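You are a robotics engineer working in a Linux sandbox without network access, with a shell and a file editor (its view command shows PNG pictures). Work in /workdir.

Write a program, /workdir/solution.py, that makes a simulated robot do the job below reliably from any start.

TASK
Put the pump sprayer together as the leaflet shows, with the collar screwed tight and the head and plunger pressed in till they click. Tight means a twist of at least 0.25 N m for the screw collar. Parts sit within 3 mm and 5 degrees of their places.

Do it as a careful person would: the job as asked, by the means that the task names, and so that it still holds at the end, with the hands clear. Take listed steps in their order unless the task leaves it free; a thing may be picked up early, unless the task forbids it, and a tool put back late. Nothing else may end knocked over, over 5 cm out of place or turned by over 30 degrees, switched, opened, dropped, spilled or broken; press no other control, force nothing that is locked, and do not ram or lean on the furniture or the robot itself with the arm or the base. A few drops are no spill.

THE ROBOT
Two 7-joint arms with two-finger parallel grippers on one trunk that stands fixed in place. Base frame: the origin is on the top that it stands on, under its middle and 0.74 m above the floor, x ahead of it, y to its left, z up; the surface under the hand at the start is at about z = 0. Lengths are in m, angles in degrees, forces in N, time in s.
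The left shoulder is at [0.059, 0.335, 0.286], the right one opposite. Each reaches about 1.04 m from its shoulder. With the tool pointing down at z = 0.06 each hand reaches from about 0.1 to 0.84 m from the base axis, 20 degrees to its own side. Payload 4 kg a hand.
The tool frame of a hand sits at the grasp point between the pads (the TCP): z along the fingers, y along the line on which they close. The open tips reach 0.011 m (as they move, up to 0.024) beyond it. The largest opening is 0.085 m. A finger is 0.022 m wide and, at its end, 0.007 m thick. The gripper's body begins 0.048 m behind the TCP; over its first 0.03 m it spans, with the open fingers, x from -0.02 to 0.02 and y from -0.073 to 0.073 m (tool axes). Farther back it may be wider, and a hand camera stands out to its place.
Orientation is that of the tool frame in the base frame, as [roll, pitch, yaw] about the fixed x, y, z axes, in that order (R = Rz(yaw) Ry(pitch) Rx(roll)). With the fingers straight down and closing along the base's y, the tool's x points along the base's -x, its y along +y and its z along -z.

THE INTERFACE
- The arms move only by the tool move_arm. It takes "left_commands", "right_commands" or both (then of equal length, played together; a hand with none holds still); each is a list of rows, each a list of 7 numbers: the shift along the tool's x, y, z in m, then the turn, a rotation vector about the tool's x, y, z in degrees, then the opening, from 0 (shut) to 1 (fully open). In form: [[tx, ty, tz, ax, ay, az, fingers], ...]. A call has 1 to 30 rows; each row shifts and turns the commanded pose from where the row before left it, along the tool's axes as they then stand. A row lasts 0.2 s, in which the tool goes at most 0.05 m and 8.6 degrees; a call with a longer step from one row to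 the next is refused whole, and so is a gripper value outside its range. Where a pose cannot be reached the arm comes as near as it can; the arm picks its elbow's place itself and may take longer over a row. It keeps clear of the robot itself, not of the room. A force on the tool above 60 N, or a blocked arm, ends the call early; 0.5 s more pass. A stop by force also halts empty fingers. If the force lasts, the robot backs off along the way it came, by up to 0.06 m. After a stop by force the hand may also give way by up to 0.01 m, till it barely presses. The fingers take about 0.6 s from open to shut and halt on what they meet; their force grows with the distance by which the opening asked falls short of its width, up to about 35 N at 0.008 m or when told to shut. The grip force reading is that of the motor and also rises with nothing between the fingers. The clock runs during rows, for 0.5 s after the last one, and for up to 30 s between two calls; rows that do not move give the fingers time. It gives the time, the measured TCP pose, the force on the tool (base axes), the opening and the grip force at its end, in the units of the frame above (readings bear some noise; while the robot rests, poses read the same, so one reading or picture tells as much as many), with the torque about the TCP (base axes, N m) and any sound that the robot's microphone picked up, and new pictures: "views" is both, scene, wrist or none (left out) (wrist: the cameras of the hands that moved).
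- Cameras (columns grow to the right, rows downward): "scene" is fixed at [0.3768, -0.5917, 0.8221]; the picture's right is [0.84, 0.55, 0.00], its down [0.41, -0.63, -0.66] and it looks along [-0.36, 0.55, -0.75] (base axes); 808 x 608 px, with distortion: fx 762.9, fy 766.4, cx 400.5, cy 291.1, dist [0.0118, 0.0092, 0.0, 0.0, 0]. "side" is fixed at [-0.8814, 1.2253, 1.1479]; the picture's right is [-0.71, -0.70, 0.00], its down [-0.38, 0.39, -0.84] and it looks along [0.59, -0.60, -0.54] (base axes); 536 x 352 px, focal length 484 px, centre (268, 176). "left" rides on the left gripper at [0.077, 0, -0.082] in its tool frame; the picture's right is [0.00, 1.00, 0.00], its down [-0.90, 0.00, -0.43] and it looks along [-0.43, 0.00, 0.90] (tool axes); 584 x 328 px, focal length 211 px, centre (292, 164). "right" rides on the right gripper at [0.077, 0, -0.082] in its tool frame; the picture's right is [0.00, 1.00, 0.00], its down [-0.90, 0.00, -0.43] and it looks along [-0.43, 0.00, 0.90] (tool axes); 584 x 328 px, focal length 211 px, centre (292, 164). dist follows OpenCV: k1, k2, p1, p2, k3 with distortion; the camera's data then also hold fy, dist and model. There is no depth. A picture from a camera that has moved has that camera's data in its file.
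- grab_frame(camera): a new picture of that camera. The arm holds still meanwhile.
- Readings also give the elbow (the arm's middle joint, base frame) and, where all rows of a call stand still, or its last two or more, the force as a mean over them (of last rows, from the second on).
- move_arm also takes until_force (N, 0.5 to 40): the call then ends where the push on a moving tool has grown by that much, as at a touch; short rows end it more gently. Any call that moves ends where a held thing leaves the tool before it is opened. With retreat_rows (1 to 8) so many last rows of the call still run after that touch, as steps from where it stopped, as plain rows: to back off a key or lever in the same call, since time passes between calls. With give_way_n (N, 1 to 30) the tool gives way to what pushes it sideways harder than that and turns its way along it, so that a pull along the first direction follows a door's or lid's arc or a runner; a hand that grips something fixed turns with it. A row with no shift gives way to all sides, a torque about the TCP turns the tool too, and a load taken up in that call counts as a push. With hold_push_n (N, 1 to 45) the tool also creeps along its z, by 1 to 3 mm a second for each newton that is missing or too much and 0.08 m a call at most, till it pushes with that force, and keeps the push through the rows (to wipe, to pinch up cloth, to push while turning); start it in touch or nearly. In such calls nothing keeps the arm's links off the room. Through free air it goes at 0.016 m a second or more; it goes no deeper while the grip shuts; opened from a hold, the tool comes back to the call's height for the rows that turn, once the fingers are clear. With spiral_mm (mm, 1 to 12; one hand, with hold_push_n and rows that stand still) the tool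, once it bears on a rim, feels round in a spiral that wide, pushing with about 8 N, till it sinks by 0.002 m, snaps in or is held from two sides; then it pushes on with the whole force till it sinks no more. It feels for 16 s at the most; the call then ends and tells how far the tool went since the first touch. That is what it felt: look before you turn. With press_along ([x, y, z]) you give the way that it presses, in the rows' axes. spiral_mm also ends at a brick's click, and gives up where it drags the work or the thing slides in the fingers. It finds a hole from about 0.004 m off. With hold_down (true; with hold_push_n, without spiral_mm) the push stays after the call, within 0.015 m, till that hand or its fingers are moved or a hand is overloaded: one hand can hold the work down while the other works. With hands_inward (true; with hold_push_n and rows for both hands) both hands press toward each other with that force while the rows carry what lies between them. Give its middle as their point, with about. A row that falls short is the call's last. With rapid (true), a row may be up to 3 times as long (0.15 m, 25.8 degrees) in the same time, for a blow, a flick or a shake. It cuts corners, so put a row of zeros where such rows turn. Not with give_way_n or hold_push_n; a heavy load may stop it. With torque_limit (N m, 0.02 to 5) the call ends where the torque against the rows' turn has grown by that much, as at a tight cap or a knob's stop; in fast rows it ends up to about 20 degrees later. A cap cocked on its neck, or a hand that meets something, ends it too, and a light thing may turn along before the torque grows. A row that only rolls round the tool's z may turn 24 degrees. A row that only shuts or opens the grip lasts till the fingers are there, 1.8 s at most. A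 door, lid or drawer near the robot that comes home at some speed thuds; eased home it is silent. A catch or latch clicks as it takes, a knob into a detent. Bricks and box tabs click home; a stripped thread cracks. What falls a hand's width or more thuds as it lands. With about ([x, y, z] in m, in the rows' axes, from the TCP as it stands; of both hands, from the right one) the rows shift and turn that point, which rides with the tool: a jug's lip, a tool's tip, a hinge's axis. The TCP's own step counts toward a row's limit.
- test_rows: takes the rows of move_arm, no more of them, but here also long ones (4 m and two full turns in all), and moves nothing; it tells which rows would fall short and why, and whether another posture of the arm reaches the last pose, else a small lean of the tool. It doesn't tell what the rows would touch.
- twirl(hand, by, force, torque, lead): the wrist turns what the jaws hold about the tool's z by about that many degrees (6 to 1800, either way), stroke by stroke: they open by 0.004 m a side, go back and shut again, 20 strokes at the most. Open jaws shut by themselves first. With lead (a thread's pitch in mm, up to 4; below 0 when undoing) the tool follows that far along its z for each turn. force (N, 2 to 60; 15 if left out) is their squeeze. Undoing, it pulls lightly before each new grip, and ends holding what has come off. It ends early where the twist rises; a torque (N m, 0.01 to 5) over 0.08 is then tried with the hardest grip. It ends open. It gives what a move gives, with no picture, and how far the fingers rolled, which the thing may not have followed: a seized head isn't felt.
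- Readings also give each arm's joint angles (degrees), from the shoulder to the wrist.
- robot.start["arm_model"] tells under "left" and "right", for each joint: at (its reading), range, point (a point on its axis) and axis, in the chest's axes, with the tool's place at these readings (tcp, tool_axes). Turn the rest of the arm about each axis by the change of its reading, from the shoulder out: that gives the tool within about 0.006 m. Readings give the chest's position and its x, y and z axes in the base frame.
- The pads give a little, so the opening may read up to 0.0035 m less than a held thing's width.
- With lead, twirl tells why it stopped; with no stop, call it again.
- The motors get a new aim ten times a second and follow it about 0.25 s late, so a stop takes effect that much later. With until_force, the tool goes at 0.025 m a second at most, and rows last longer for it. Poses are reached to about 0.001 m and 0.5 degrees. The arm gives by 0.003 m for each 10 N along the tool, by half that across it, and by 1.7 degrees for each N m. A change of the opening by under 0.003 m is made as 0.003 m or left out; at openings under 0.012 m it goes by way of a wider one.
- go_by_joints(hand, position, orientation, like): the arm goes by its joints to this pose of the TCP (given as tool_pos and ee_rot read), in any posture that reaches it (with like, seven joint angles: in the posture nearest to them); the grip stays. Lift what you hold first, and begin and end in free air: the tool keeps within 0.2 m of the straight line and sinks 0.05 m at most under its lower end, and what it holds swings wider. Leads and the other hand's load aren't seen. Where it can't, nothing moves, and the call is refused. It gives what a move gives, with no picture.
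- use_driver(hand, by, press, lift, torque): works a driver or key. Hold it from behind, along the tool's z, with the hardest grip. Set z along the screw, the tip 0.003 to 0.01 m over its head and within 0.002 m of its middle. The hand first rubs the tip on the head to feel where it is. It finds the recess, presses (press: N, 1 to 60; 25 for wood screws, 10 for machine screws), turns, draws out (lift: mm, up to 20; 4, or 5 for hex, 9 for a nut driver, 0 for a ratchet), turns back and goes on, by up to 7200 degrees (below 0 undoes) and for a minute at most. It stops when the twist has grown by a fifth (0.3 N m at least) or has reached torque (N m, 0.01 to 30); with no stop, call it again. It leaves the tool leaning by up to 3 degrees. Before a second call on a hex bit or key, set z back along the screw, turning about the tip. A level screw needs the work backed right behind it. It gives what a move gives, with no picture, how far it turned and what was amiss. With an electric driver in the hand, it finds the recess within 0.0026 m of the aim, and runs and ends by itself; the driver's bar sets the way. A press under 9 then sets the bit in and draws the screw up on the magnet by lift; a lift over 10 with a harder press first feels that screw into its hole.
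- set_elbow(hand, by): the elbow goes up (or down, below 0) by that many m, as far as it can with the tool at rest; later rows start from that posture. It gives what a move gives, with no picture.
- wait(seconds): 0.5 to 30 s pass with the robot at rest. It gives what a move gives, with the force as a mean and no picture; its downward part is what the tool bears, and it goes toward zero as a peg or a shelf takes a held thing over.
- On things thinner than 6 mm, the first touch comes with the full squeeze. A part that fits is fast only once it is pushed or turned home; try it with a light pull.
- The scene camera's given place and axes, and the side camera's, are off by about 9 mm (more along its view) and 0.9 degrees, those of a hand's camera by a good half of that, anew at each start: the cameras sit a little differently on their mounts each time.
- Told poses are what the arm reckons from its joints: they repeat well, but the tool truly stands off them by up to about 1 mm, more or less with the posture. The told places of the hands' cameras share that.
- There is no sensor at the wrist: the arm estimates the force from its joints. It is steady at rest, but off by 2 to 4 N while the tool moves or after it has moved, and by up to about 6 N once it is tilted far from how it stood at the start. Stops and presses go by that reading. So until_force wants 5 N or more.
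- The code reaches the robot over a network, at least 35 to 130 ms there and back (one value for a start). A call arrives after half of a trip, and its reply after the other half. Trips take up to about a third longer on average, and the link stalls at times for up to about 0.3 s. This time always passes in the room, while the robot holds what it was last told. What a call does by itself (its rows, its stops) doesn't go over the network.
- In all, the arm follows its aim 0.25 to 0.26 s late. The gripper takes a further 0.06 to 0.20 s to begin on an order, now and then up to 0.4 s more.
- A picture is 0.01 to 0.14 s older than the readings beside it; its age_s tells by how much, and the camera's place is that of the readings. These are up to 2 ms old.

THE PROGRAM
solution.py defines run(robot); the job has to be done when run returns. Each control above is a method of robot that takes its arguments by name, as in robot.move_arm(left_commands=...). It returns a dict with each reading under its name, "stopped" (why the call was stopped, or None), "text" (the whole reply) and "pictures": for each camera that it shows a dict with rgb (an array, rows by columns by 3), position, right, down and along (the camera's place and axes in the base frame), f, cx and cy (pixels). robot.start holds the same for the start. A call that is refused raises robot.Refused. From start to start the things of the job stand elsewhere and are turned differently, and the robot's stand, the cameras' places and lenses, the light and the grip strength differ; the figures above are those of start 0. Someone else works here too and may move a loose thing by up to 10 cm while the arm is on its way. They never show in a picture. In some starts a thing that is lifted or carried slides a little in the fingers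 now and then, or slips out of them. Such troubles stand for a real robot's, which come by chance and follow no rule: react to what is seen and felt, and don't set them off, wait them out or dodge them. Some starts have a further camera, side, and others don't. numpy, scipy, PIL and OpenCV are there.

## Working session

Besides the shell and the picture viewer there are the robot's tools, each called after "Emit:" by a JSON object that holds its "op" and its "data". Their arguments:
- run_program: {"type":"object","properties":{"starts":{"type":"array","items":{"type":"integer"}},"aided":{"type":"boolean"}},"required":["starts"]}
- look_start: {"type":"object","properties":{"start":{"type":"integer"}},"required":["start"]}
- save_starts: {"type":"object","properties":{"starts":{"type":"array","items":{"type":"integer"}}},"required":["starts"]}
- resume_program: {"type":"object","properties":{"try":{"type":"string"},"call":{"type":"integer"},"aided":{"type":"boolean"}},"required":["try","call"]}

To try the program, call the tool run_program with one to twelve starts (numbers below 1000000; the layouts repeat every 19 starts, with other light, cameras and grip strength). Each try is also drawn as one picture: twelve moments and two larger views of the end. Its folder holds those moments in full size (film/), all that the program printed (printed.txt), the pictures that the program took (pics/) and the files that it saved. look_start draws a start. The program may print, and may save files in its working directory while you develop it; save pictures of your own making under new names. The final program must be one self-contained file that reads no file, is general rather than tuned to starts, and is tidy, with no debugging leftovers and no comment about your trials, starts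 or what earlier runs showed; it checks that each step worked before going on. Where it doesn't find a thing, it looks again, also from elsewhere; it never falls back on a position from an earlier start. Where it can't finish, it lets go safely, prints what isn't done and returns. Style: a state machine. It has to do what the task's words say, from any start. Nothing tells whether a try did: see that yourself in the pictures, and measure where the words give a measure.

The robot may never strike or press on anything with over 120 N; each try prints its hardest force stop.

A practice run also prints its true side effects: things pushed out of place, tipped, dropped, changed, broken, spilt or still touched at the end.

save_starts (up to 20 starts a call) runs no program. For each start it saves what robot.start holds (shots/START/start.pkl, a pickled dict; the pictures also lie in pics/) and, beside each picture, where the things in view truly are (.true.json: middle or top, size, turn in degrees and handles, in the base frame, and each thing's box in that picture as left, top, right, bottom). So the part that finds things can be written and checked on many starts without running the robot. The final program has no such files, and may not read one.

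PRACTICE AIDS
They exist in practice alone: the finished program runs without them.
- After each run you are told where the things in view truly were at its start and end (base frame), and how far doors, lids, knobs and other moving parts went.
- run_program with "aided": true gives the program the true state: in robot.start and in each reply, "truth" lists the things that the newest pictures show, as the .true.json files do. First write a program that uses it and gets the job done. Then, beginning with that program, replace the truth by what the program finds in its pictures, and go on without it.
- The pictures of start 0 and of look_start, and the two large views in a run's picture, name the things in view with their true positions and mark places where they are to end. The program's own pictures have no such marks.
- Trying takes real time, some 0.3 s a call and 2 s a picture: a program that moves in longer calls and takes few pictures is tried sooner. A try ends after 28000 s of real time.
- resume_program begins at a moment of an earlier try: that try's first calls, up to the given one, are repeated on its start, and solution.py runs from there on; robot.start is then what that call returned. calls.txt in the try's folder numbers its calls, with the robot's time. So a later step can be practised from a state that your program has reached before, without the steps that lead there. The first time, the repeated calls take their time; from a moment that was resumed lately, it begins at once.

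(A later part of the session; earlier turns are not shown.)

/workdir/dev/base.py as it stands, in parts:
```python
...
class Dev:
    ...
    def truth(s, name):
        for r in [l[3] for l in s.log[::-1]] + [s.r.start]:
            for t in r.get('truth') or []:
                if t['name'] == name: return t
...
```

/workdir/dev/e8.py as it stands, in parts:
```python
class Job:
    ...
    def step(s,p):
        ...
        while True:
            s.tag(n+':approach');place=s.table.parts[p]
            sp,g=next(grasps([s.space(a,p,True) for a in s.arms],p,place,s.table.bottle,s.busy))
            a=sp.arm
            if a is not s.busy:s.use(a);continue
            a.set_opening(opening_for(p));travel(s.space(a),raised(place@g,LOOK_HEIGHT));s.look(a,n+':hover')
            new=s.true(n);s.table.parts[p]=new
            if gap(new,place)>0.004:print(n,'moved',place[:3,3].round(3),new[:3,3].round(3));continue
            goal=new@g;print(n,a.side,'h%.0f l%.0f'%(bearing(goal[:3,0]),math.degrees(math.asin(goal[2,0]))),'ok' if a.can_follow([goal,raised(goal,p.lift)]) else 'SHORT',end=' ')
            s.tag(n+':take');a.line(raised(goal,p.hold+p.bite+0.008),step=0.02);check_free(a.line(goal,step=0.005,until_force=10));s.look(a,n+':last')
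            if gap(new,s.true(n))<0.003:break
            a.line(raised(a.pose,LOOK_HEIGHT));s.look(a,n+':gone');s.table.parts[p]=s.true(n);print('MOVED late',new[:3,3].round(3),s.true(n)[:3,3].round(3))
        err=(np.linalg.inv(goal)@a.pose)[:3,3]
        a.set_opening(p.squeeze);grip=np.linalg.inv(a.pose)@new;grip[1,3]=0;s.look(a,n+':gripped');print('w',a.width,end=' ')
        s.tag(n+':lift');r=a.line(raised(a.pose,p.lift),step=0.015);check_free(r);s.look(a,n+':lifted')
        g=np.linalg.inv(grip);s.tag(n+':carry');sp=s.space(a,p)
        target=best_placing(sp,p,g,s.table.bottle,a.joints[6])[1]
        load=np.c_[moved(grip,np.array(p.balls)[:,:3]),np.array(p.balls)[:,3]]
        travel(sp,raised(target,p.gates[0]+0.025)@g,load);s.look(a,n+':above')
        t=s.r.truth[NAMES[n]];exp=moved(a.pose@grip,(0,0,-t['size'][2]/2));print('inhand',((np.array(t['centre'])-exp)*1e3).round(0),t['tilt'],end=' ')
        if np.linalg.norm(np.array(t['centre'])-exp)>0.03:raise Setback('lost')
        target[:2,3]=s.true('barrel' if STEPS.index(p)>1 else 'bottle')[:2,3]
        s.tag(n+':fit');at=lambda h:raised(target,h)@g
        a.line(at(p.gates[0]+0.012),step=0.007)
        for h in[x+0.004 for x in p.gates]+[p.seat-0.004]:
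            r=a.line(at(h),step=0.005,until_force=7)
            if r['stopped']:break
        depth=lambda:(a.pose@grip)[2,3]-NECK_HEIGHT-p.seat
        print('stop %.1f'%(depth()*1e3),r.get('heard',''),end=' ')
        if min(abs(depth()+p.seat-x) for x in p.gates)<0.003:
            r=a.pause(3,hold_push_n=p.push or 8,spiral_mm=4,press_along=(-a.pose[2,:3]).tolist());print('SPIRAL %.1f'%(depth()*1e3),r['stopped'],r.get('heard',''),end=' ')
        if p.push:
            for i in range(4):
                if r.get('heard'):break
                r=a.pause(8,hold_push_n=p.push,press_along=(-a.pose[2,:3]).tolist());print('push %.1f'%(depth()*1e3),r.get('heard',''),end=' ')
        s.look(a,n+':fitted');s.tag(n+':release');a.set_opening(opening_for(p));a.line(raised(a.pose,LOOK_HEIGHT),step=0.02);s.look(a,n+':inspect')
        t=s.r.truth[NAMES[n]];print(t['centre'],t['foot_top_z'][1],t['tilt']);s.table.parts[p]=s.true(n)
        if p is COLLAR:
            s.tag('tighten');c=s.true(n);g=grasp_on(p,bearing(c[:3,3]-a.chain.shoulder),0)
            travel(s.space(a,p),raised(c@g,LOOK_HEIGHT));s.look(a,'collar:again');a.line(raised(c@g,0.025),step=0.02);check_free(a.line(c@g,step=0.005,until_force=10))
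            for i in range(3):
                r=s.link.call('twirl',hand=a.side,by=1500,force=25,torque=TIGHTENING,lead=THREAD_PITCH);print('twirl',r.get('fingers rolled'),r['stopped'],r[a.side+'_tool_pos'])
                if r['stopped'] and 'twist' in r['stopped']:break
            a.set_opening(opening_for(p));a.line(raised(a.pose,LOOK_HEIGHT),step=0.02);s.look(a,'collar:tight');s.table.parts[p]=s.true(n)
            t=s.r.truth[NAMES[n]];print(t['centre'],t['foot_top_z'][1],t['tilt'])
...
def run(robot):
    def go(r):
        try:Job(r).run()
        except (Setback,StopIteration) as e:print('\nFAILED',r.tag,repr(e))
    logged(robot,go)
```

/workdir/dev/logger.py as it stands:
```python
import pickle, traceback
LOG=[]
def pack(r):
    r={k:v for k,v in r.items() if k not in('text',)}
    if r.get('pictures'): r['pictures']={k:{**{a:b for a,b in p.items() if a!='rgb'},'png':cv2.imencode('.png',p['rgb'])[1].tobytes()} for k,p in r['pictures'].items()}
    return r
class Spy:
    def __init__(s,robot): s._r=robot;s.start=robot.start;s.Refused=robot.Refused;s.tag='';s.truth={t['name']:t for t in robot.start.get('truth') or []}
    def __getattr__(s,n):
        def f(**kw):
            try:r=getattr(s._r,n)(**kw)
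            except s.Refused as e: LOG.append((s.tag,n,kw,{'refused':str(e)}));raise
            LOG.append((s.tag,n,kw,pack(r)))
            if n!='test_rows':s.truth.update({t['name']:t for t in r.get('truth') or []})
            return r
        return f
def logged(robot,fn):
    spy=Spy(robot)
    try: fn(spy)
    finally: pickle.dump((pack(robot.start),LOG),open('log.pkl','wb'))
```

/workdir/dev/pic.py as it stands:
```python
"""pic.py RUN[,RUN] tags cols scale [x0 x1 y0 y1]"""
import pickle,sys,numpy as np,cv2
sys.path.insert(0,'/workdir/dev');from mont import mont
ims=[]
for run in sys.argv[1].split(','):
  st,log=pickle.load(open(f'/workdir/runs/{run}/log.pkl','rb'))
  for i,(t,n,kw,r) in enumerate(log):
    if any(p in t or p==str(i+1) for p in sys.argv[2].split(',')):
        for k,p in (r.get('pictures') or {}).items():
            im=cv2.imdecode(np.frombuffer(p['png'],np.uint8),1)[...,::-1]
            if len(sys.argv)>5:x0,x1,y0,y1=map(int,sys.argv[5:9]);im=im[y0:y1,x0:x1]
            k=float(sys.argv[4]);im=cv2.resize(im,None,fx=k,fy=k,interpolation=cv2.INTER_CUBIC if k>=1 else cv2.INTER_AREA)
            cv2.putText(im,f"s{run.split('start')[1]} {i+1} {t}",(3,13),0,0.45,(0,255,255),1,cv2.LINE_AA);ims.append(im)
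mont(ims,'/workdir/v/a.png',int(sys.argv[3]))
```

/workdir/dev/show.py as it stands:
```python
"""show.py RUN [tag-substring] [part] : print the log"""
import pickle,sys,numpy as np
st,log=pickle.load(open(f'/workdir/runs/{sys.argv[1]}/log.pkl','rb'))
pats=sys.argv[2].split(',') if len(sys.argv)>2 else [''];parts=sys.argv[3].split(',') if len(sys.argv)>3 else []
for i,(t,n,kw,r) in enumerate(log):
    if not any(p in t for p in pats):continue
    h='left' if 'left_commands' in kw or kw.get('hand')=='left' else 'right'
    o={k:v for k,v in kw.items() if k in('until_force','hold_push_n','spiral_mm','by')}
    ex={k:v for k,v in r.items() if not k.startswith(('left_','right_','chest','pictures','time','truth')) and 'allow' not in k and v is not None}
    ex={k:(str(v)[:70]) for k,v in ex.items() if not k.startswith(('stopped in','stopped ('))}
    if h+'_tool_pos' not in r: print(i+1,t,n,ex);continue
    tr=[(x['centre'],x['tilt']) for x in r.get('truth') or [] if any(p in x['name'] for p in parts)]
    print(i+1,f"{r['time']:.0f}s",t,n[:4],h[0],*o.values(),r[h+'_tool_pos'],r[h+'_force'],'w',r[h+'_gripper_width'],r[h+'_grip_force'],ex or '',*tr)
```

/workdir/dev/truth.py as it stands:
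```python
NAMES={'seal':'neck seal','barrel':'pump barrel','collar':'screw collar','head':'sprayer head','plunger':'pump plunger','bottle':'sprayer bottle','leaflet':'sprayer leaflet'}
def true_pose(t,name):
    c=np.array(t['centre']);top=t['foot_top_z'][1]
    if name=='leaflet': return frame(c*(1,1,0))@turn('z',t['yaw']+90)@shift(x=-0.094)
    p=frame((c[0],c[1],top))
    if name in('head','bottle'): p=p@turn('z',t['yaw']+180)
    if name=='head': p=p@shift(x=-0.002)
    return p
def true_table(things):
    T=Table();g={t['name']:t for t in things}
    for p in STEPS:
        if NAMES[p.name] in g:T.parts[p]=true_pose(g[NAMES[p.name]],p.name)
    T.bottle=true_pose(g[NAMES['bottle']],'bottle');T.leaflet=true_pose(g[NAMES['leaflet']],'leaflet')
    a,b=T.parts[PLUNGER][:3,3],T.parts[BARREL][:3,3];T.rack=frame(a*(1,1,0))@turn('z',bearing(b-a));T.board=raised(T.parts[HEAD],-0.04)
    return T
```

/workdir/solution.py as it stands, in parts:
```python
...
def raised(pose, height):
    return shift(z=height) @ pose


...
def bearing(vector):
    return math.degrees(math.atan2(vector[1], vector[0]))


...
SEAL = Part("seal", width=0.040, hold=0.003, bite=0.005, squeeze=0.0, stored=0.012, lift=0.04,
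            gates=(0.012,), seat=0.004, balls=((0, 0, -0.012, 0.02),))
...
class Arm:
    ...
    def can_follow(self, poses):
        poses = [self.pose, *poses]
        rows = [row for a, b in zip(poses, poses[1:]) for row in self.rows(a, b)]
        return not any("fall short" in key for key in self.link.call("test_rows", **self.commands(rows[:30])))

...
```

View /workdir/v/a.png

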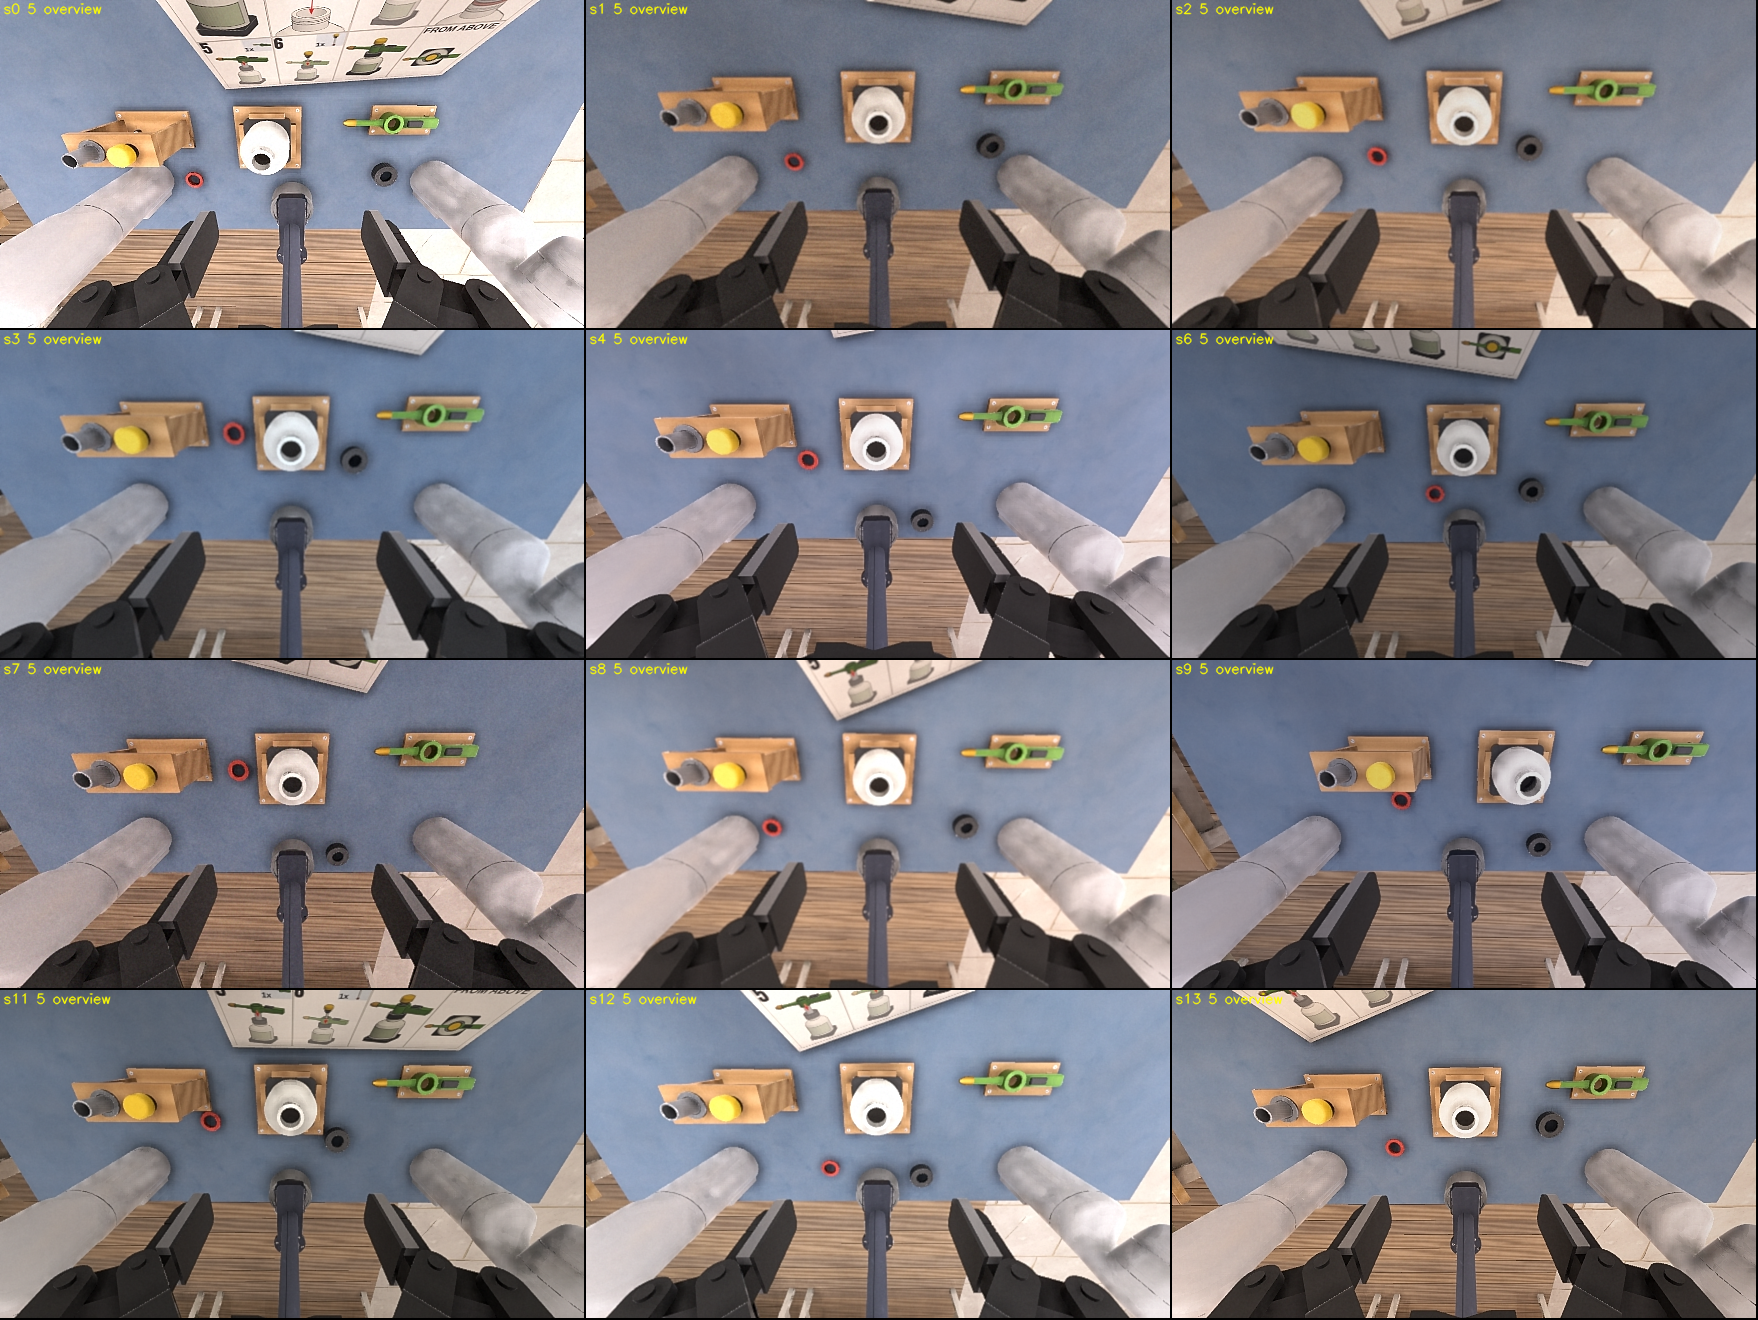

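```bash
cd /workdir && python dev/pic.py 012_start3 hover,last,gripped,above,fitted,inspect 6 0.85 132 452 60 328
```

```text
(no output)
```

View /workdir/v/a.png

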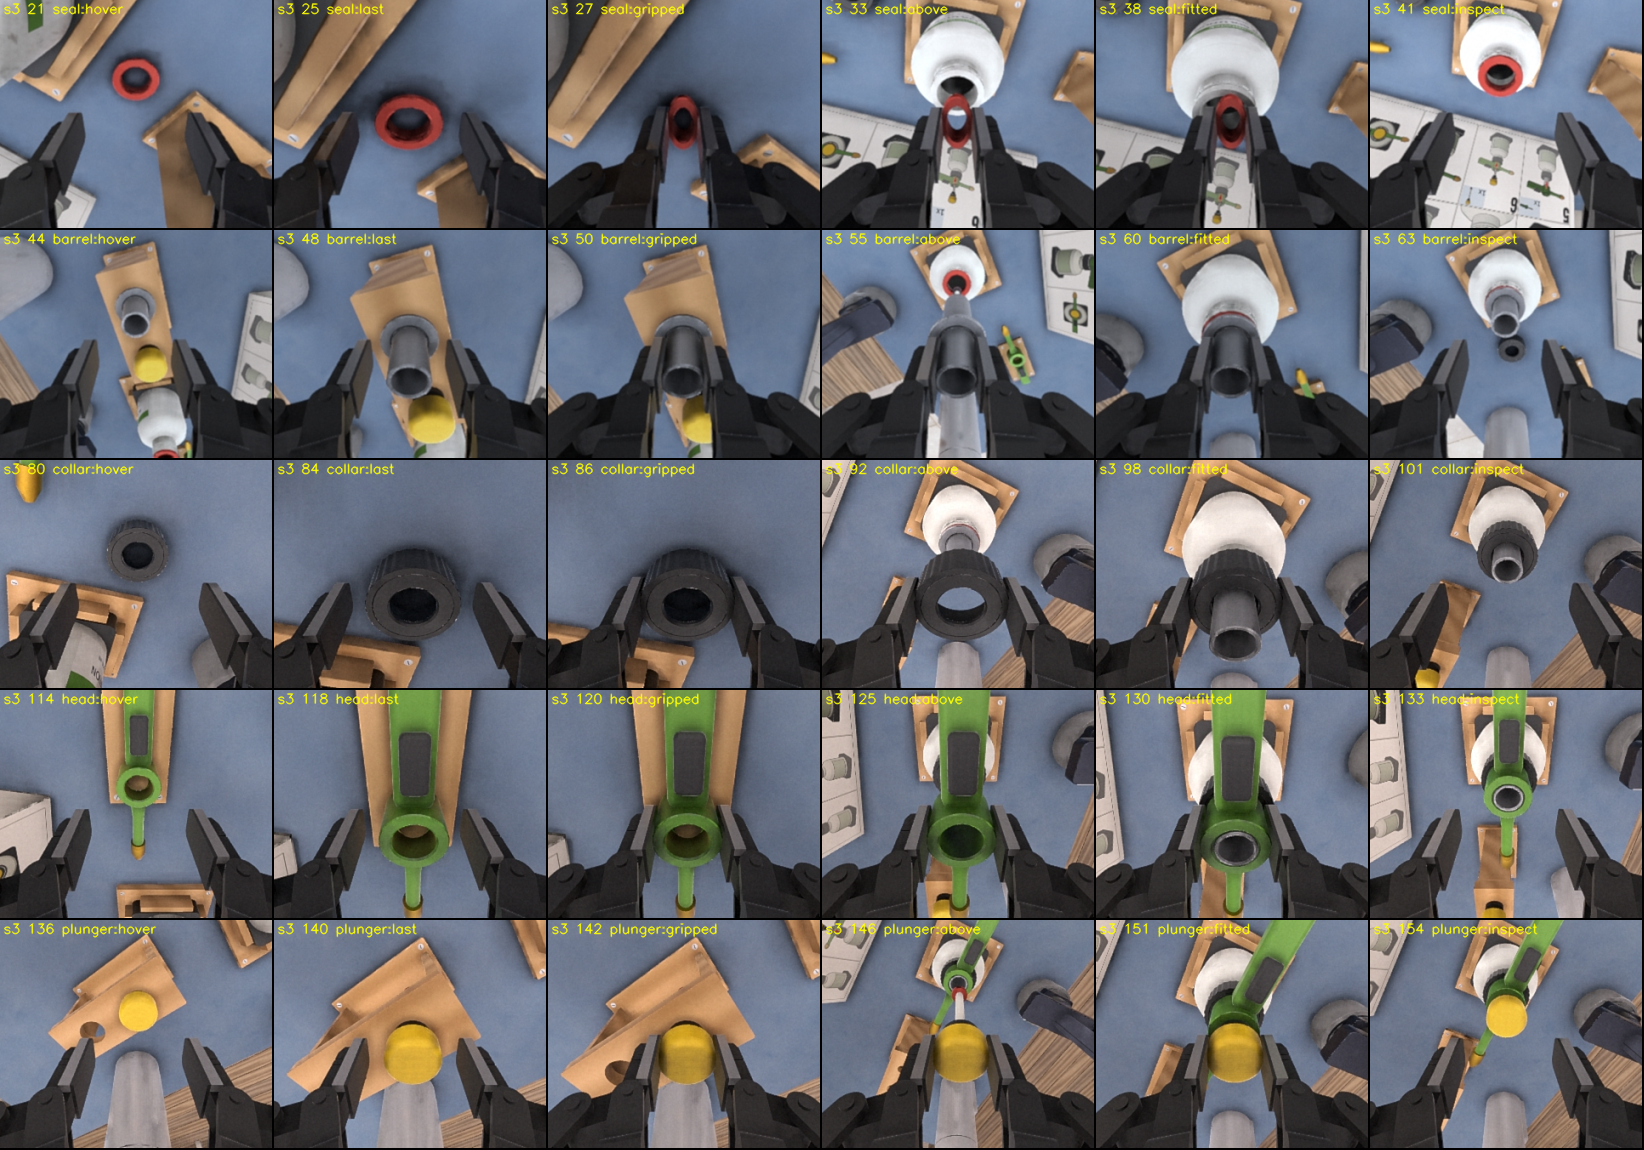

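```bash
cd /workdir && python - <<'E'
s=open('dev/e8.py').read()
s=s.replace("if min(abs(depth()+p.seat-x) for x in p.gates)<0.003:","if p is not SEAL and min(abs(depth()+p.seat-x) for x in p.gates)<0.003:")
# quiet prints: only what is unusual
s=s.replace("""print(n,a.side,'h%.0f l%.0f'%(bearing(goal[:3,0]),math.degrees(math.asin(goal[2,0]))),'ok' if a.can_follow([goal,raised(goal,p.lift)]) else 'SHORT',end=' ')""","""print(n[:2],'l%.0f'%(math.degrees(math.asin(goal[2,0]))),end=' ')""")
s=s.replace("print('w',a.width,end=' ')","pass")
s=s.replace("print('inhand',((np.array(t['centre'])-exp)*1e3).round(0),t['tilt'],end=' ')","print('in%.0f/%.0f'%(np.linalg.norm(np.array(t['centre'])-exp)*1e3,t['tilt']),end=' ')")
s=s.replace("print('stop %.1f'%(depth()*1e3),r.get('heard',''),end=' ')","pass")
s=s.replace("print('push %.1f'%(depth()*1e3),r.get('heard',''),end=' ')","print(r.get('heard','-'),end=' ')")
s=s.replace("print(t['centre'],t['foot_top_z'][1],t['tilt']);s.table","print(t['foot_top_z'][1],end='; ');s.table")
s=s.replace("print('twirl',r.get('fingers rolled'),r['stopped'],r[a.side+'_tool_pos'])","pass")
s=s.replace("t=s.r.truth[NAMES[n]];print(t['centre'],t['foot_top_z'][1],t['tilt'])\n    def run","t=s.r.truth[NAMES[n]];print(t['foot_top_z'][1],end='; ')\n    def run")
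s=s.replace("except (Setback,StopIteration) as e:print('\\nFAILED',r.tag,repr(e))","except (Setback,StopIteration) as e:\n            print('\\nFAILED',r.tag,repr(e));r.tag='after';r.wait(seconds=2);r.move_arm(left_commands=[[0]*6+[1]],right_commands=[[0]*6+[1]],views='both')")
open('dev/e10.py','w').write(s)
E
cat dev/p/[1-3]*.py dev/truth.py dev/logger.py dev/e10.py > solution.py && python -c "import solution" && grep -c print dev/e10.py
```

```text
9
```

Emit:
{"op": "run_program", "data": {"starts": [15,16,17,18,19,24,27,30,33,46,49,26], "aided": true}}

```text
start 15: the program ran to its end; ended at 299 s after 122 calls; force stops 0; side effects: none; picture: runs/016_start15/film.png
truly, at the start (base frame, m): neck seal middle [0.152, 0.093, 0.006], turned -56.0 degrees; pump barrel middle [0.23, 0.22, 0.092], turned -90.0 degrees; screw collar middle [0.05, -0.132, 0.011], turned -96.0 degrees; sprayer head middle [0.25, -0.298, 0.025], turned -90.0 degrees; pump plunger middle [0.23, 0.16, 0.099], turned -90.0 degrees; sprayer leaflet middle [0.418, -0.058, 0.133], turned -81.0 degrees; sprayer bottle middle [0.21, -0.05, 0.069], turned -90.0 degrees; glass polish tub middle [0.58, 0.47, 0.045], turned -72.0 degrees
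truly, at the end (base frame, m): neck seal middle [0.209, -0.049, 0.127], turned -63.0 degrees; pump barrel middle [0.209, -0.049, 0.095], turned -91.0 degrees; screw collar middle [0.21, -0.05, 0.13], turned -88.0 degrees; sprayer head middle [0.249, -0.298, 0.025], turned -95.0 degrees; pump plunger middle [0.23, 0.16, 0.099], turned -90.0 degrees; sprayer bottle middle [0.21, -0.05, 0.069], turned -89.0 degrees; sprayer leaflet middle [0.418, -0.058, 0.133], turned -81.0 degrees; hose clip box middle [0.59, -0.54, 0.026], turned -99.0 degrees
se l5 in1/0 0.133; ba l0 in1/0 0.173; collar moved [ 0.05  -0.132  0.022] [ 0.032 -0.217  0.022]
co l-5 in6/0 0.15; 0.141; he l0 
FAILED head:lift Setback('a move was cut short: stopped in row 4 (left hand): the held thing left the tool; the commanded pose is now the measured one')

start 16: the program ran to its end; ended at 348 s after 148 calls; force stops 0; side effects: none; picture: runs/016_start16/film.png
truly, at the start (base frame, m): neck seal middle [0.038, 0.217, 0.006], turned -113.0 degrees; pump barrel middle [0.23, 0.27, 0.092], turned -90.0 degrees; screw collar middle [0.034, -0.193, 0.011], turned -76.0 degrees; sprayer head middle [0.25, -0.248, 0.025], turned -90.0 degrees; pump plunger middle [0.23, 0.21, 0.099], turned -90.0 degrees; sprayer leaflet middle [0.451, -0.062, 0.133], turned -73.0 degrees; glass polish tub middle [0.58, 0.52, 0.045], turned -72.0 degrees; sprayer bottle middle [0.21, 0.0, 0.069], turned -90.0 degrees
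truly, at the end (base frame, m): neck seal middle [0.211, -0.001, 0.127], turned -140.0 degrees; pump barrel middle [0.211, -0.002, 0.095], turned -100.0 degrees; screw collar middle [0.21, 0.0, 0.13], turned -63.0 degrees; sprayer head middle [0.212, 0.0, 0.157], turned -91.0 degrees; pump plunger middle [0.211, -0.002, 0.142], turned -121.0 degrees; glass polish tub middle [0.58, 0.52, 0.045], turned -72.0 degrees
se l-10 in1/0 0.133; ba l0 in0/0 0.173; co l0 in0/0 0.15; 0.141; he l0 in2/0 snap 0.174; pl l0 in2/1 snap 0.201;

start 17: the program ran to its end; ended at 343 s after 153 calls; force stops 0; side effects: none; picture: runs/016_start17/film.png
truly, at the start (base frame, m): neck seal middle [0.141, 0.185, 0.006], turned -93.0 degrees; pump barrel middle [0.23, 0.27, 0.092], turned -90.0 degrees; screw collar middle [0.166, -0.161, 0.011], turned -62.0 degrees; sprayer head middle [0.25, -0.248, 0.025], turned -90.0 degrees; pump plunger middle [0.23, 0.21, 0.099], turned -90.0 degrees; sprayer leaflet middle [0.479, -0.026, 0.133], turned -71.0 degrees; sprayer bottle middle [0.21, 0.0, 0.069], turned -90.0 degrees; glass polish tub middle [0.58, 0.52, 0.045], turned -72.0 degrees
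truly, at the end (base frame, m): neck seal middle [0.21, -0.001, 0.127], turned -118.0 degrees; pump barrel middle [0.209, -0.001, 0.095], turned -102.0 degrees; screw collar middle [0.21, -0.001, 0.13], turned -66.0 degrees; sprayer head middle [0.21, 0.001, 0.157], turned -90.0 degrees; pump plunger middle [0.209, -0.001, 0.142], turned -121.0 degrees; glass polish tub middle [0.58, 0.52, 0.045], turned -72.0 degrees
seal moved [0.141 0.185 0.012] [0.058 0.235 0.012]
se l-25 in1/3 0.144; ba l0 in0/0 0.173; co l0 in0/0 0.15; 0.141; he l0 in2/0 snap 0.174; pl l0 in1/0 snap 0.201;

start 18: the program ran to its end; ended at 332 s after 147 calls; force stops 0; side effects: none; picture: runs/016_start18/film.png
truly, at the start (base frame, m): neck seal middle [0.039, 0.197, 0.006], turned -101.0 degrees; pump barrel middle [0.23, 0.27, 0.092], turned -90.0 degrees; screw collar middle [0.089, -0.16, 0.011], turned -78.0 degrees; sprayer head middle [0.25, -0.248, 0.025], turned -90.0 degrees; pump plunger middle [0.23, 0.21, 0.099], turned -90.0 degrees; sprayer leaflet middle [0.453, 0.074, 0.133], turned -109.0 degrees; sprayer bottle middle [0.21, 0.0, 0.069], turned -90.0 degrees; glass polish tub middle [0.58, 0.52, 0.045], turned -72.0 degrees
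truly, at the end (base frame, m): neck seal middle [0.21, 0.0, 0.127], turned -129.0 degrees; pump barrel middle [0.21, 0.0, 0.095], turned -99.0 degrees; screw collar middle [0.21, 0.0, 0.13], turned -63.0 degrees; sprayer head middle [0.211, 0.002, 0.157], turned -91.0 degrees; pump plunger middle [0.21, 0.0, 0.142], turned -120.0 degrees; glass polish tub middle [0.58, 0.52, 0.045], turned -72.0 degrees
se l0 in1/0 0.133; ba l0 in0/0 0.173; co l0 in1/0 0.15; 0.141; he l0 in2/0 snap 0.174; pl l0 in1/1 snap 0.201;

start 19: the program ran to its end; ended at 375 s after 151 calls; force stops 0; side effects: none; picture: runs/016_start19/film.png
truly, at the start (base frame, m): neck seal middle [0.061, 0.23, 0.006], turned -125.0 degrees; pump barrel middle [0.18, 0.32, 0.092], turned -90.0 degrees; screw collar middle [0.074, -0.215, 0.011], turned -102.0 degrees; sprayer head middle [0.2, -0.198, 0.025], turned -90.0 degrees; pump plunger middle [0.18, 0.26, 0.099], turned -90.0 degrees; sprayer leaflet middle [0.372, -0.073, 0.133], turned -87.0 degrees; glass polish tub middle [0.53, 0.57, 0.045], turned -72.0 degrees; sprayer bottle middle [0.16, 0.05, 0.069], turned -90.0 degrees
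truly, at the end (base frame, m): pump barrel middle [0.159, 0.049, 0.095], turned -81.0 degrees; screw collar middle [0.16, 0.049, 0.13], turned -105.0 degrees; sprayer head middle [0.159, 0.051, 0.157], turned -90.0 degrees; pump plunger middle [0.159, 0.049, 0.142], turned -100.0 degrees; glass polish tub middle [0.53, 0.57, 0.045], turned -72.0 degrees
se l-15 in1/0 0.133; ba l-15 in0/0 0.173; co l-5 in1/0 0.15; 0.141; he l0 in2/0 snap 0.174; pl l0 in1/0 snap 0.201;

start 24: the program ran to its end; ended at 352 s after 157 calls; force stops 0; side effects: none; picture: runs/016_start24/film.png
truly, at the start (base frame, m): neck seal middle [0.032, 0.084, 0.006], turned -73.0 degrees; pump barrel middle [0.23, 0.27, 0.092], turned -90.0 degrees; screw collar middle [0.072, -0.177, 0.011], turned -78.0 degrees; sprayer head middle [0.25, -0.248, 0.025], turned -90.0 degrees; pump plunger middle [0.23, 0.21, 0.099], turned -90.0 degrees; sprayer leaflet middle [0.443, 0.076, 0.133], turned -91.0 degrees; sprayer bottle middle [0.21, 0.0, 0.069], turned -90.0 degrees; glass polish tub middle [0.58, 0.52, 0.045], turned -72.0 degrees
truly, at the end (base frame, m): neck seal middle [0.211, -0.001, 0.127], turned -110.0 degrees; pump barrel middle [0.211, -0.001, 0.095], turned -96.0 degrees; screw collar middle [0.21, 0.0, 0.13], turned -64.0 degrees; sprayer head middle [0.211, 0.001, 0.156], turned -91.0 degrees; pump plunger middle [0.211, -0.001, 0.142], turned -120.0 degrees; glass polish tub middle [0.58, 0.52, 0.045], turned -72.0 degrees
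se l-10 MOVED late [0.032 0.084 0.012] [0.097 0.124 0.012]
se l0 in2/0 0.133; ba l0 in1/0 0.173; co l0 in0/0 0.15; 0.141; he l0 in2/0 snap 0.173; pl l0 in1/0 snap 0.201;

start 27: the program ran to its end; ended at 352 s after 156 calls; force stops 0; side effects: none; picture: runs/016_start27/film.png
truly, at the start (base frame, m): neck seal middle [0.081, 0.244, 0.006], turned -93.0 degrees; pump barrel middle [0.23, 0.27, 0.092], turned -90.0 degrees; screw collar middle [0.089, -0.197, 0.011], turned -69.0 degrees; sprayer head middle [0.25, -0.248, 0.025], turned -90.0 degrees; pump plunger middle [0.23, 0.21, 0.099], turned -90.0 degrees; sprayer leaflet middle [0.467, -0.084, 0.133], turned -70.0 degrees; glass polish tub middle [0.58, 0.52, 0.045], turned -72.0 degrees; sprayer bottle middle [0.21, 0.0, 0.069], turned -90.0 degrees
truly, at the end (base frame, m): neck seal middle [0.21, -0.001, 0.127], turned -114.0 degrees; pump barrel middle [0.21, -0.001, 0.095], turned -102.0 degrees; screw collar middle [0.21, 0.0, 0.13], turned -49.0 degrees; sprayer head middle [0.21, 0.001, 0.157], turned -91.0 degrees; pump plunger middle [0.21, -0.001, 0.142], turned -120.0 degrees; glass polish tub middle [0.58, 0.52, 0.045], turned -72.0 degrees
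se l-25 MOVED late [0.081 0.244 0.012] [0.086 0.167 0.012]
se l0 in1/0 0.133; ba l0 in0/0 0.173; co l0 in1/0 0.15; 0.141; he l0 in2/0 snap 0.174; pl l0 in0/0 snap 0.201;

start 30: the program ran to its end; ended at 94 s after 50 calls; force stops 0; side effects: none; picture: runs/016_start30/film.png
truly, at the start (base frame, m): neck seal middle [0.168, 0.168, 0.006], turned -108.0 degrees; pump barrel middle [0.23, 0.27, 0.092], turned -90.0 degrees; screw collar middle [0.129, -0.101, 0.011], turned -94.0 degrees; sprayer head middle [0.25, -0.248, 0.025], turned -90.0 degrees; pump plunger middle [0.23, 0.21, 0.099], turned -90.0 degrees; sprayer leaflet middle [0.404, -0.103, 0.133], turned -90.0 degrees; sprayer bottle middle [0.21, 0.0, 0.069], turned -90.0 degrees; glass polish tub middle [0.58, 0.52, 0.045], turned -72.0 degrees
truly, at the end (base frame, m): neck seal middle [0.21, 0.001, 0.127], turned -129.0 degrees; pump barrel middle [0.23, 0.27, 0.092], turned -83.0 degrees; screw collar middle [0.129, -0.101, 0.011], turned -94.0 degrees; sprayer head middle [0.25, -0.248, 0.025], turned -90.0 degrees; pump plunger middle [0.23, 0.21, 0.099], turned -90.0 degrees; sprayer bottle middle [0.21, 0.0, 0.069], turned -90.0 degrees; sprayer leaflet middle [0.404, -0.103, 0.133], turned -90.0 degrees; glass polish tub middle [0.58, 0.52, 0.045], turned -72.0 degrees
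se l-30 in1/1 0.133; ba l0 
FAILED barrel:lift Setback('a move was cut short: stopped in row 5 (right hand): the held thing left the tool; the commanded pose is now the measured one')

start 33: the program ran to its end; ended at 331 s after 150 calls; force stops 0; side effects: none; picture: runs/016_start33/film.png
truly, at the start (base frame, m): neck seal middle [0.13, 0.23, 0.006], turned -97.0 degrees; pump barrel middle [0.23, 0.27, 0.092], turned -90.0 degrees; screw collar middle [0.111, -0.144, 0.011], turned -113.0 degrees; sprayer head middle [0.25, -0.248, 0.025], turned -90.0 degrees; pump plunger middle [0.23, 0.21, 0.099], turned -90.0 degrees; glass polish tub middle [0.58, 0.52, 0.045], turned -72.0 degrees; sprayer leaflet middle [0.394, 0.057, 0.133], turned -90.0 degrees; sprayer bottle middle [0.21, 0.0, 0.069], turned -90.0 degrees
truly, at the end (base frame, m): neck seal middle [0.211, 0.0, 0.127], turned -112.0 degrees; pump barrel middle [0.211, 0.001, 0.095], turned -93.0 degrees; screw collar middle [0.21, 0.0, 0.13], turned -90.0 degrees; sprayer head middle [0.211, 0.003, 0.157], turned -92.0 degrees; pump plunger middle [0.211, 0.001, 0.142], turned -120.0 degrees; glass polish tub middle [0.58, 0.52, 0.045], turned -72.0 degrees
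se l20 in1/2 0.133; ba l0 in1/1 0.173; co l0 in1/0 0.15; 0.141; he l0 in2/2 snap 0.175; pl l0 in1/1 snap 0.201;

start 46: the program ran to its end; ended at 61 s after 31 calls; force stops 0; side effects: none; picture: runs/016_start46/film.png
truly, at the start (base frame, m): neck seal middle [0.081, 0.244, 0.006], turned -93.0 degrees; pump barrel middle [0.23, 0.27, 0.092], turned -90.0 degrees; screw collar middle [0.089, -0.197, 0.011], turned -69.0 degrees; sprayer head middle [0.25, -0.248, 0.025], turned -90.0 degrees; pump plunger middle [0.23, 0.21, 0.099], turned -90.0 degrees; sprayer leaflet middle [0.467, -0.084, 0.133], turned -70.0 degrees; glass polish tub middle [0.58, 0.52, 0.045], turned -72.0 degrees; sprayer bottle middle [0.21, 0.0, 0.069], turned -90.0 degrees
truly, at the end (base frame, m): neck seal middle [0.114, 0.223, 0.006], turned -152.0 degrees; pump barrel middle [0.23, 0.27, 0.092], turned -90.0 degrees; screw collar middle [0.089, -0.197, 0.011], turned -69.0 degrees; sprayer head middle [0.25, -0.248, 0.025], turned -90.0 degrees; pump plunger middle [0.23, 0.21, 0.099], turned -90.0 degrees; sprayer bottle middle [0.21, 0.0, 0.069], turned -90.0 degrees; glass polish tub middle [0.58, 0.52, 0.045], turned -72.0 degrees
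se l-30 
FAILED seal:carry Setback('go_by_joints was refused: it found no way there; nothing moved')

start 49: the program ran to its end; ended at 356 s after 153 calls; force stops 0; side effects: none; picture: runs/016_start49/film.png
truly, at the start (base frame, m): neck seal middle [0.168, 0.168, 0.006], turned -108.0 degrees; pump barrel middle [0.23, 0.27, 0.092], turned -90.0 degrees; screw collar middle [0.129, -0.101, 0.011], turned -94.0 degrees; sprayer head middle [0.25, -0.248, 0.025], turned -90.0 degrees; pump plunger middle [0.23, 0.21, 0.099], turned -90.0 degrees; sprayer leaflet middle [0.404, -0.103, 0.133], turned -90.0 degrees; glass polish tub middle [0.58, 0.52, 0.045], turned -72.0 degrees; sprayer bottle middle [0.21, 0.0, 0.069], turned -90.0 degrees
truly, at the end (base frame, m): neck seal middle [0.21, -0.001, 0.127], turned -131.0 degrees; pump barrel middle [0.21, -0.001, 0.095], turned -92.0 degrees; screw collar middle [0.21, -0.001, 0.13], turned -98.0 degrees; sprayer head middle [0.21, 0.001, 0.156], turned -90.0 degrees; pump plunger middle [0.25, -0.001, 0.205], turned -98.0 degrees; glass polish tub middle [0.58, 0.52, 0.045], turned -72.0 degrees
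se l-30 in2/0 0.133; ba l0 in18/1 0.173; co l0 in0/0 0.15; 0.141; he l0 in1/0 snap 0.173; pl l0 in2/4 SPIRAL 90.6 None  - - - - 0.259;

start 26: the program ran to its end; ended at 106 s after 60 calls; force stops 0; side effects: none; picture: runs/016_start26/film.png
truly, at the start (base frame, m): neck seal middle [0.212, 0.108, 0.006], turned -67.0 degrees; pump barrel middle [0.23, 0.27, 0.092], turned -90.0 degrees; screw collar middle [0.013, -0.108, 0.011], turned -66.0 degrees; sprayer head middle [0.25, -0.248, 0.025], turned -90.0 degrees; pump plunger middle [0.23, 0.21, 0.099], turned -90.0 degrees; sprayer leaflet middle [0.481, 0.056, 0.133], turned -101.0 degrees; sprayer bottle middle [0.21, 0.0, 0.069], turned -90.0 degrees
truly, at the end (base frame, m): neck seal middle [0.211, 0.0, 0.127], turned -58.0 degrees; pump barrel middle [0.23, 0.27, 0.092], turned -65.0 degrees; screw collar middle [0.013, -0.108, 0.011], turned -66.0 degrees; sprayer head middle [0.25, -0.248, 0.025], turned -90.0 degrees; pump plunger middle [0.23, 0.21, 0.099], turned -90.0 degrees; sprayer bottle middle [0.21, 0.0, 0.069], turned -90.0 degrees; sprayer leaflet middle [0.481, 0.056, 0.133], turned -101.0 degrees; glass polish tub middle [0.58, 0.52, 0.045], turned -72.0 degrees
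se l0 MOVED late [0.212 0.108 0.012] [0.262 0.117 0.012]
se l5 in0/0 0.133; ba l0 
FAILED barrel:lift Setback('a move was cut short: stopped in row 6 (right hand): the held thing left the tool; the commanded pose is now the measured one')
```

```bash
cd /workdir && python dev/show.py 016_start15 head:lift,head:grip,after head; python dev/show.py 016_start30 barrel:lift,barrel:grip,after barrel; python dev/show.py 016_start26 barrel:lift,barrel:grip,after barrel;  python dev/show.py 016_start17 seal:lift,seal:carry,seal:above,seal:fit,seal:release,seal:insp,barrel:fit,barrel:above seal; python dev/show.py 016_start49 barrel:grip,barrel:lift,barrel:carry,barrel:above,barrel:fit,plunger:grip,plunger:lift,plunger:carry,plunger:above barrel,plunger; python dev/show.py 016_start46 seal:lift,seal:carry seal; python dev/show.py 016_start15 collar:grip,collar:lift,collar:carry,collar:above collar
```

```text
119 294s head:gripped move l [0.2494, -0.2996, 0.0402] [0.2, -1.3, 0.6] w 0.0381 28.8  ([0.25, -0.298, 0.025], 0)
120 295s head:lift move l [0.2497, -0.2996, 0.0898] [-0.3, -0.9, -1.5] w 0.0 23.3 {'stopped': 'stopped in row 4 (left hand): the held thing left the tool; the comman'} ([0.249, -0.298, 0.025], 0)
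121 298s after wait r [0.3002, -0.6, 0.3795] [0.0, 0.1, -0.2] w 0.0464 0.1  ([0.249, -0.298, 0.025], 0)
122 299s after move l [0.2497, -0.2995, 0.0898] [0.1, 0.8, -0.1] w 0.0851 0.1  ([0.249, -0.298, 0.025], 0)
47 89s barrel:gripped move r [0.2297, 0.2701, 0.1668] [0.9, -0.1, 2.4] w 0.0224 34.9  ([0.229, 0.27, 0.092], 0)
48 90s barrel:lift move r [0.2297, 0.2704, 0.2204] [-0.8, 0.2, -0.6] w 0.0 25.9 {'stopped': 'stopped in row 5 (right hand): the held thing left the tool; the comma'} ([0.23, 0.27, 0.092], 0)
49 93s after wait r [0.2297, 0.2704, 0.2204] [-1.0, 0.4, 0.0] w 0.0 25.5  ([0.23, 0.27, 0.092], 0)
50 94s after move l [0.2997, 0.6001, 0.3803] [0.4, -1.1, -0.2] w 0.0852 0.1  ([0.23, 0.27, 0.092], 0)
57 100s barrel:gripped move r [0.2303, 0.2698, 0.1661] [-0.5, 0.1, -0.2] w 0.0224 30.6  ([0.23, 0.27, 0.092], 0)
58 102s barrel:lift move r [0.2302, 0.2703, 0.241] [-0.3, 0.4, -0.1] w 0.0 23.0 {'stopped': 'stopped in row 6 (right hand): the held thing left the tool; the comma'} ([0.23, 0.27, 0.092], 0)
59 105s after wait r [0.2301, 0.2702, 0.2407] [-0.5, -0.2, -0.1] w 0.0 23.1  ([0.23, 0.27, 0.092], 0)
60 106s after move l [0.3, 0.5999, 0.38] [-2.6, -0.8, 3.0] w 0.0851 0.0  ([0.23, 0.27, 0.092], 0)
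31 69s seal:lift move r [0.0541, 0.2299, 0.0675] [-1.7, 0.9, -0.7] w 0.0189 32.2  ([0.058, 0.237, 0.044], 3)
32 70s seal:lifted move r [0.0542, 0.2291, 0.0668] [-1.9, 0.7, -0.1] w 0.0189 31.6  ([0.058, 0.237, 0.043], 3)
33 73s seal:carry go_b r [0.2044, -0.004, 0.2235] [-0.6, 1.6, -1.9] w 0.0189 31.7  ([0.212, 0.0, 0.2], 3)
34 74s seal:carry move r [0.2039, -0.003, 0.1842] [-2.3, -0.7, -0.8] w 0.0189 32.1  ([0.211, 0.001, 0.161], 3)
35 74s seal:above move r [0.204, -0.0032, 0.1843] [-1.9, -0.2, -0.7] w 0.0189 32.0  ([0.211, 0.001, 0.161], 3)
36 76s seal:fit move r [0.2037, -0.0039, 0.1708] [-2.0, 0.0, -0.6] w 0.0189 31.9  ([0.211, 0.0, 0.147], 3)
37 76s seal:fit move r 7 [0.2043, -0.0036, 0.1632] [-1.8, 0.2, 0.7] w 0.0189 31.9  ([0.211, 0.001, 0.14], 3)
38 78s seal:fit move r 7 [0.2035, -0.0039, 0.1551] [-1.7, -1.1, 0.5] w 0.0189 31.8 {'stopped': 'stopped in row 4 (right hand): the force on the tool changed by as muc'} ([0.211, 0.001, 0.132], 13)
39 79s seal:fitted move r [0.2039, -0.0029, 0.1554] [-2.3, -1.4, 1.3] w 0.0189 32.0  ([0.212, 0.002, 0.132], 13)
40 80s seal:release move r [0.2042, -0.003, 0.1554] [-2.2, 1.4, -1.4] w 0.0627 0.1  ([0.21, 0.0, 0.132], 13)
41 81s seal:release move r [0.204, -0.0038, 0.2158] [-0.9, 0.5, 0.2] w 0.0627 0.1  ([0.21, 0.0, 0.132], 13)
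42 82s seal:inspect move r [0.204, -0.0037, 0.2153] [-1.1, 0.6, 0.0] w 0.0627 0.1  ([0.21, 0.0, 0.132], 13)
56 106s barrel:above move r [0.2101, 0.0001, 0.3103] [-0.5, -0.3, 0.4] w 0.0224 31.6  ([0.21, 0.0, 0.132], 13)
57 107s barrel:fit move r [0.2103, 0.0003, 0.2971] [-0.5, -0.2, 0.2] w 0.0224 31.7  ([0.21, 0.0, 0.132], 13)
58 108s barrel:fit move r 7 [0.2101, 0.0007, 0.2895] [0.1, 1.5, 0.0] w 0.0224 31.0  ([0.21, 0.0, 0.132], 13)
59 111s barrel:fit move r 7 [0.2097, 0.0001, 0.2352] [0.4, 0.1, 0.1] w 0.0224 31.5  ([0.21, 0.0, 0.132], 13)
60 115s barrel:fit move r 7 [0.2097, -0.0, 0.1693] [0.0, 0.1, 2.5] w 0.0224 31.8 {'stopped': 'stopped in row 14 (right hand): the force on the tool changed by as mu'} ([0.21, 0.0, 0.127], 0)
61 116s barrel:fitted move r [0.2097, -0.0001, 0.1694] [0.1, 0.2, 1.6] w 0.0224 31.8  ([0.21, 0.0, 0.127], 0)
47 88s barrel:gripped move r [0.2298, 0.2697, 0.1659] [-1.7, -1.1, -0.9] w 0.0224 42.7  ([0.231, 0.269, 0.093], 0) ([0.23, 0.21, 0.099], 0)
48 90s barrel:lift move r [0.2304, 0.2693, 0.3004] [-1.0, -0.5, -1.7] w 0.0212 42.5  ([0.231, 0.27, 0.209], 0) ([0.23, 0.21, 0.099], 0)
49 91s barrel:lifted move r [0.2304, 0.2694, 0.3009] [-0.9, -0.6, -1.3] w 0.0212 42.6  ([0.231, 0.27, 0.209], 0) ([0.23, 0.21, 0.099], 0)
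50 95s barrel:carry go_b r [0.2101, -0.0007, 0.3499] [-1.5, -0.7, 0.2] w 0.0212 42.7  ([0.209, -0.002, 0.259], 1) ([0.23, 0.21, 0.099], 0)
51 96s barrel:carry move r [0.2102, 0.0001, 0.3092] [-1.6, -2.3, 0.7] w 0.0212 43.0  ([0.211, -0.001, 0.218], 1) ([0.23, 0.21, 0.099], 0)
52 96s barrel:above move r [0.2103, 0.0002, 0.3096] [-1.5, -2.2, 0.7] w 0.0212 42.9  ([0.211, -0.001, 0.218], 1) ([0.23, 0.21, 0.099], 0)
53 97s barrel:fit move r [0.21, -0.0003, 0.2963] [-1.4, -0.9, 1.8] w 0.0212 42.6  ([0.21, -0.002, 0.205], 1) ([0.23, 0.21, 0.099], 0)
54 98s barrel:fit move r 7 [0.2094, -0.001, 0.2883] [-3.3, -2.4, 1.0] w 0.0212 43.0  ([0.209, -0.003, 0.197], 1) ([0.23, 0.21, 0.099], 0)
55 101s barrel:fit move r 7 [0.2096, -0.0, 0.2346] [-1.2, -2.0, -0.4] w 0.0212 42.7  ([0.21, -0.002, 0.143], 1) ([0.23, 0.21, 0.099], 0)
56 104s barrel:fit move r 7 [0.2104, -0.0, 0.1862] [-1.8, 0.0, 0.1] w 0.0212 43.1 {'stopped': 'stopped in row 12 (right hand): the force on the tool changed by as mu'} ([0.211, -0.002, 0.095], 1) ([0.23, 0.21, 0.099], 0)
57 105s barrel:fitted move r [0.2103, -0.0003, 0.1862] [-1.8, 0.0, -0.7] w 0.0212 42.7  ([0.211, -0.002, 0.095], 1) ([0.23, 0.21, 0.099], 0)
136 310s plunger:gripped move l [0.2305, 0.2094, 0.1632] [-0.9, -0.5, -0.7] w 0.0336 43.1  ([0.211, -0.001, 0.095], 0) ([0.23, 0.21, 0.099], 0)
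137 312s plunger:lift move l [0.2299, 0.2099, 0.2728] [-1.0, -0.2, -0.2] w 0.0336 42.9  ([0.211, -0.001, 0.095], 0) ([0.23, 0.21, 0.209], 0)
138 313s plunger:lifted move l [0.2298, 0.21, 0.2724] [-1.1, -0.2, -0.1] w 0.0336 42.7  ([0.211, -0.001, 0.095], 0) ([0.23, 0.21, 0.208], 0)
139 315s plunger:carry go_b l [0.21, -0.001, 0.3208] [-0.2, 0.6, 1.2] w 0.0332 42.3  ([0.211, -0.001, 0.095], 0) ([0.207, -0.002, 0.256], 4)
140 316s plunger:above move l [0.2102, -0.0006, 0.3209] [-0.2, 0.8, 1.2] w 0.0332 43.5  ([0.211, -0.001, 0.095], 0) ([0.208, -0.001, 0.256], 4)
27 55s seal:lift move r [0.0824, 0.2347, 0.0665] [2.2, 0.3, -1.9] w 0.0179 39.1  ([0.081, 0.244, 0.045], 1)
28 56s seal:lifted move r [0.0823, 0.2349, 0.0667] [2.1, 0.1, -1.4] w 0.0179 39.3  ([0.081, 0.244, 0.045], 1)
29 seal:carry go_by_joints {'refused': 'it found no way there; nothing moved'}
86 159s collar:gripped move l [0.0311, -0.2167, 0.0264] [1.6, -0.4, 1.9] w 0.0513 29.2  ([0.032, -0.217, 0.011], 0)
87 160s collar:lift move l [0.0304, -0.2161, 0.0661] [-0.1, -0.4, -1.5] w 0.0513 28.5  ([0.031, -0.217, 0.051], 0)
88 161s collar:lifted move l [0.0307, -0.2163, 0.0661] [-0.1, -0.4, -1.5] w 0.0513 28.8  ([0.031, -0.217, 0.051], 0)
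89 162s collar:carry move l [0.0305, -0.2157, 0.1045] [1.6, -0.7, -0.3] w 0.0513 29.1  ([0.031, -0.216, 0.089], 0)
90 164s collar:carry go_b l [0.2088, -0.0495, 0.2649] [0.5, -0.7, 0.3] w 0.0513 28.6  ([0.208, -0.049, 0.255], 0)
91 165s collar:carry move l [0.2099, -0.0498, 0.2232] [0.0, -0.3, 1.2] w 0.0513 28.5  ([0.209, -0.05, 0.213], 0)
92 166s collar:above move l [0.2096, -0.0502, 0.2239] [0.0, -0.3, 1.4] w 0.0513 28.1  ([0.209, -0.05, 0.214], 0)
```

```bash
cd /workdir && python dev/pic.py 016_start17,016_start30,016_start49,016_start33 seal:last,seal:gripped,seal:lifted,seal:above,seal:fitted,seal:inspect 6 1.2 172 412 80 280
```

```text
(no output)
```

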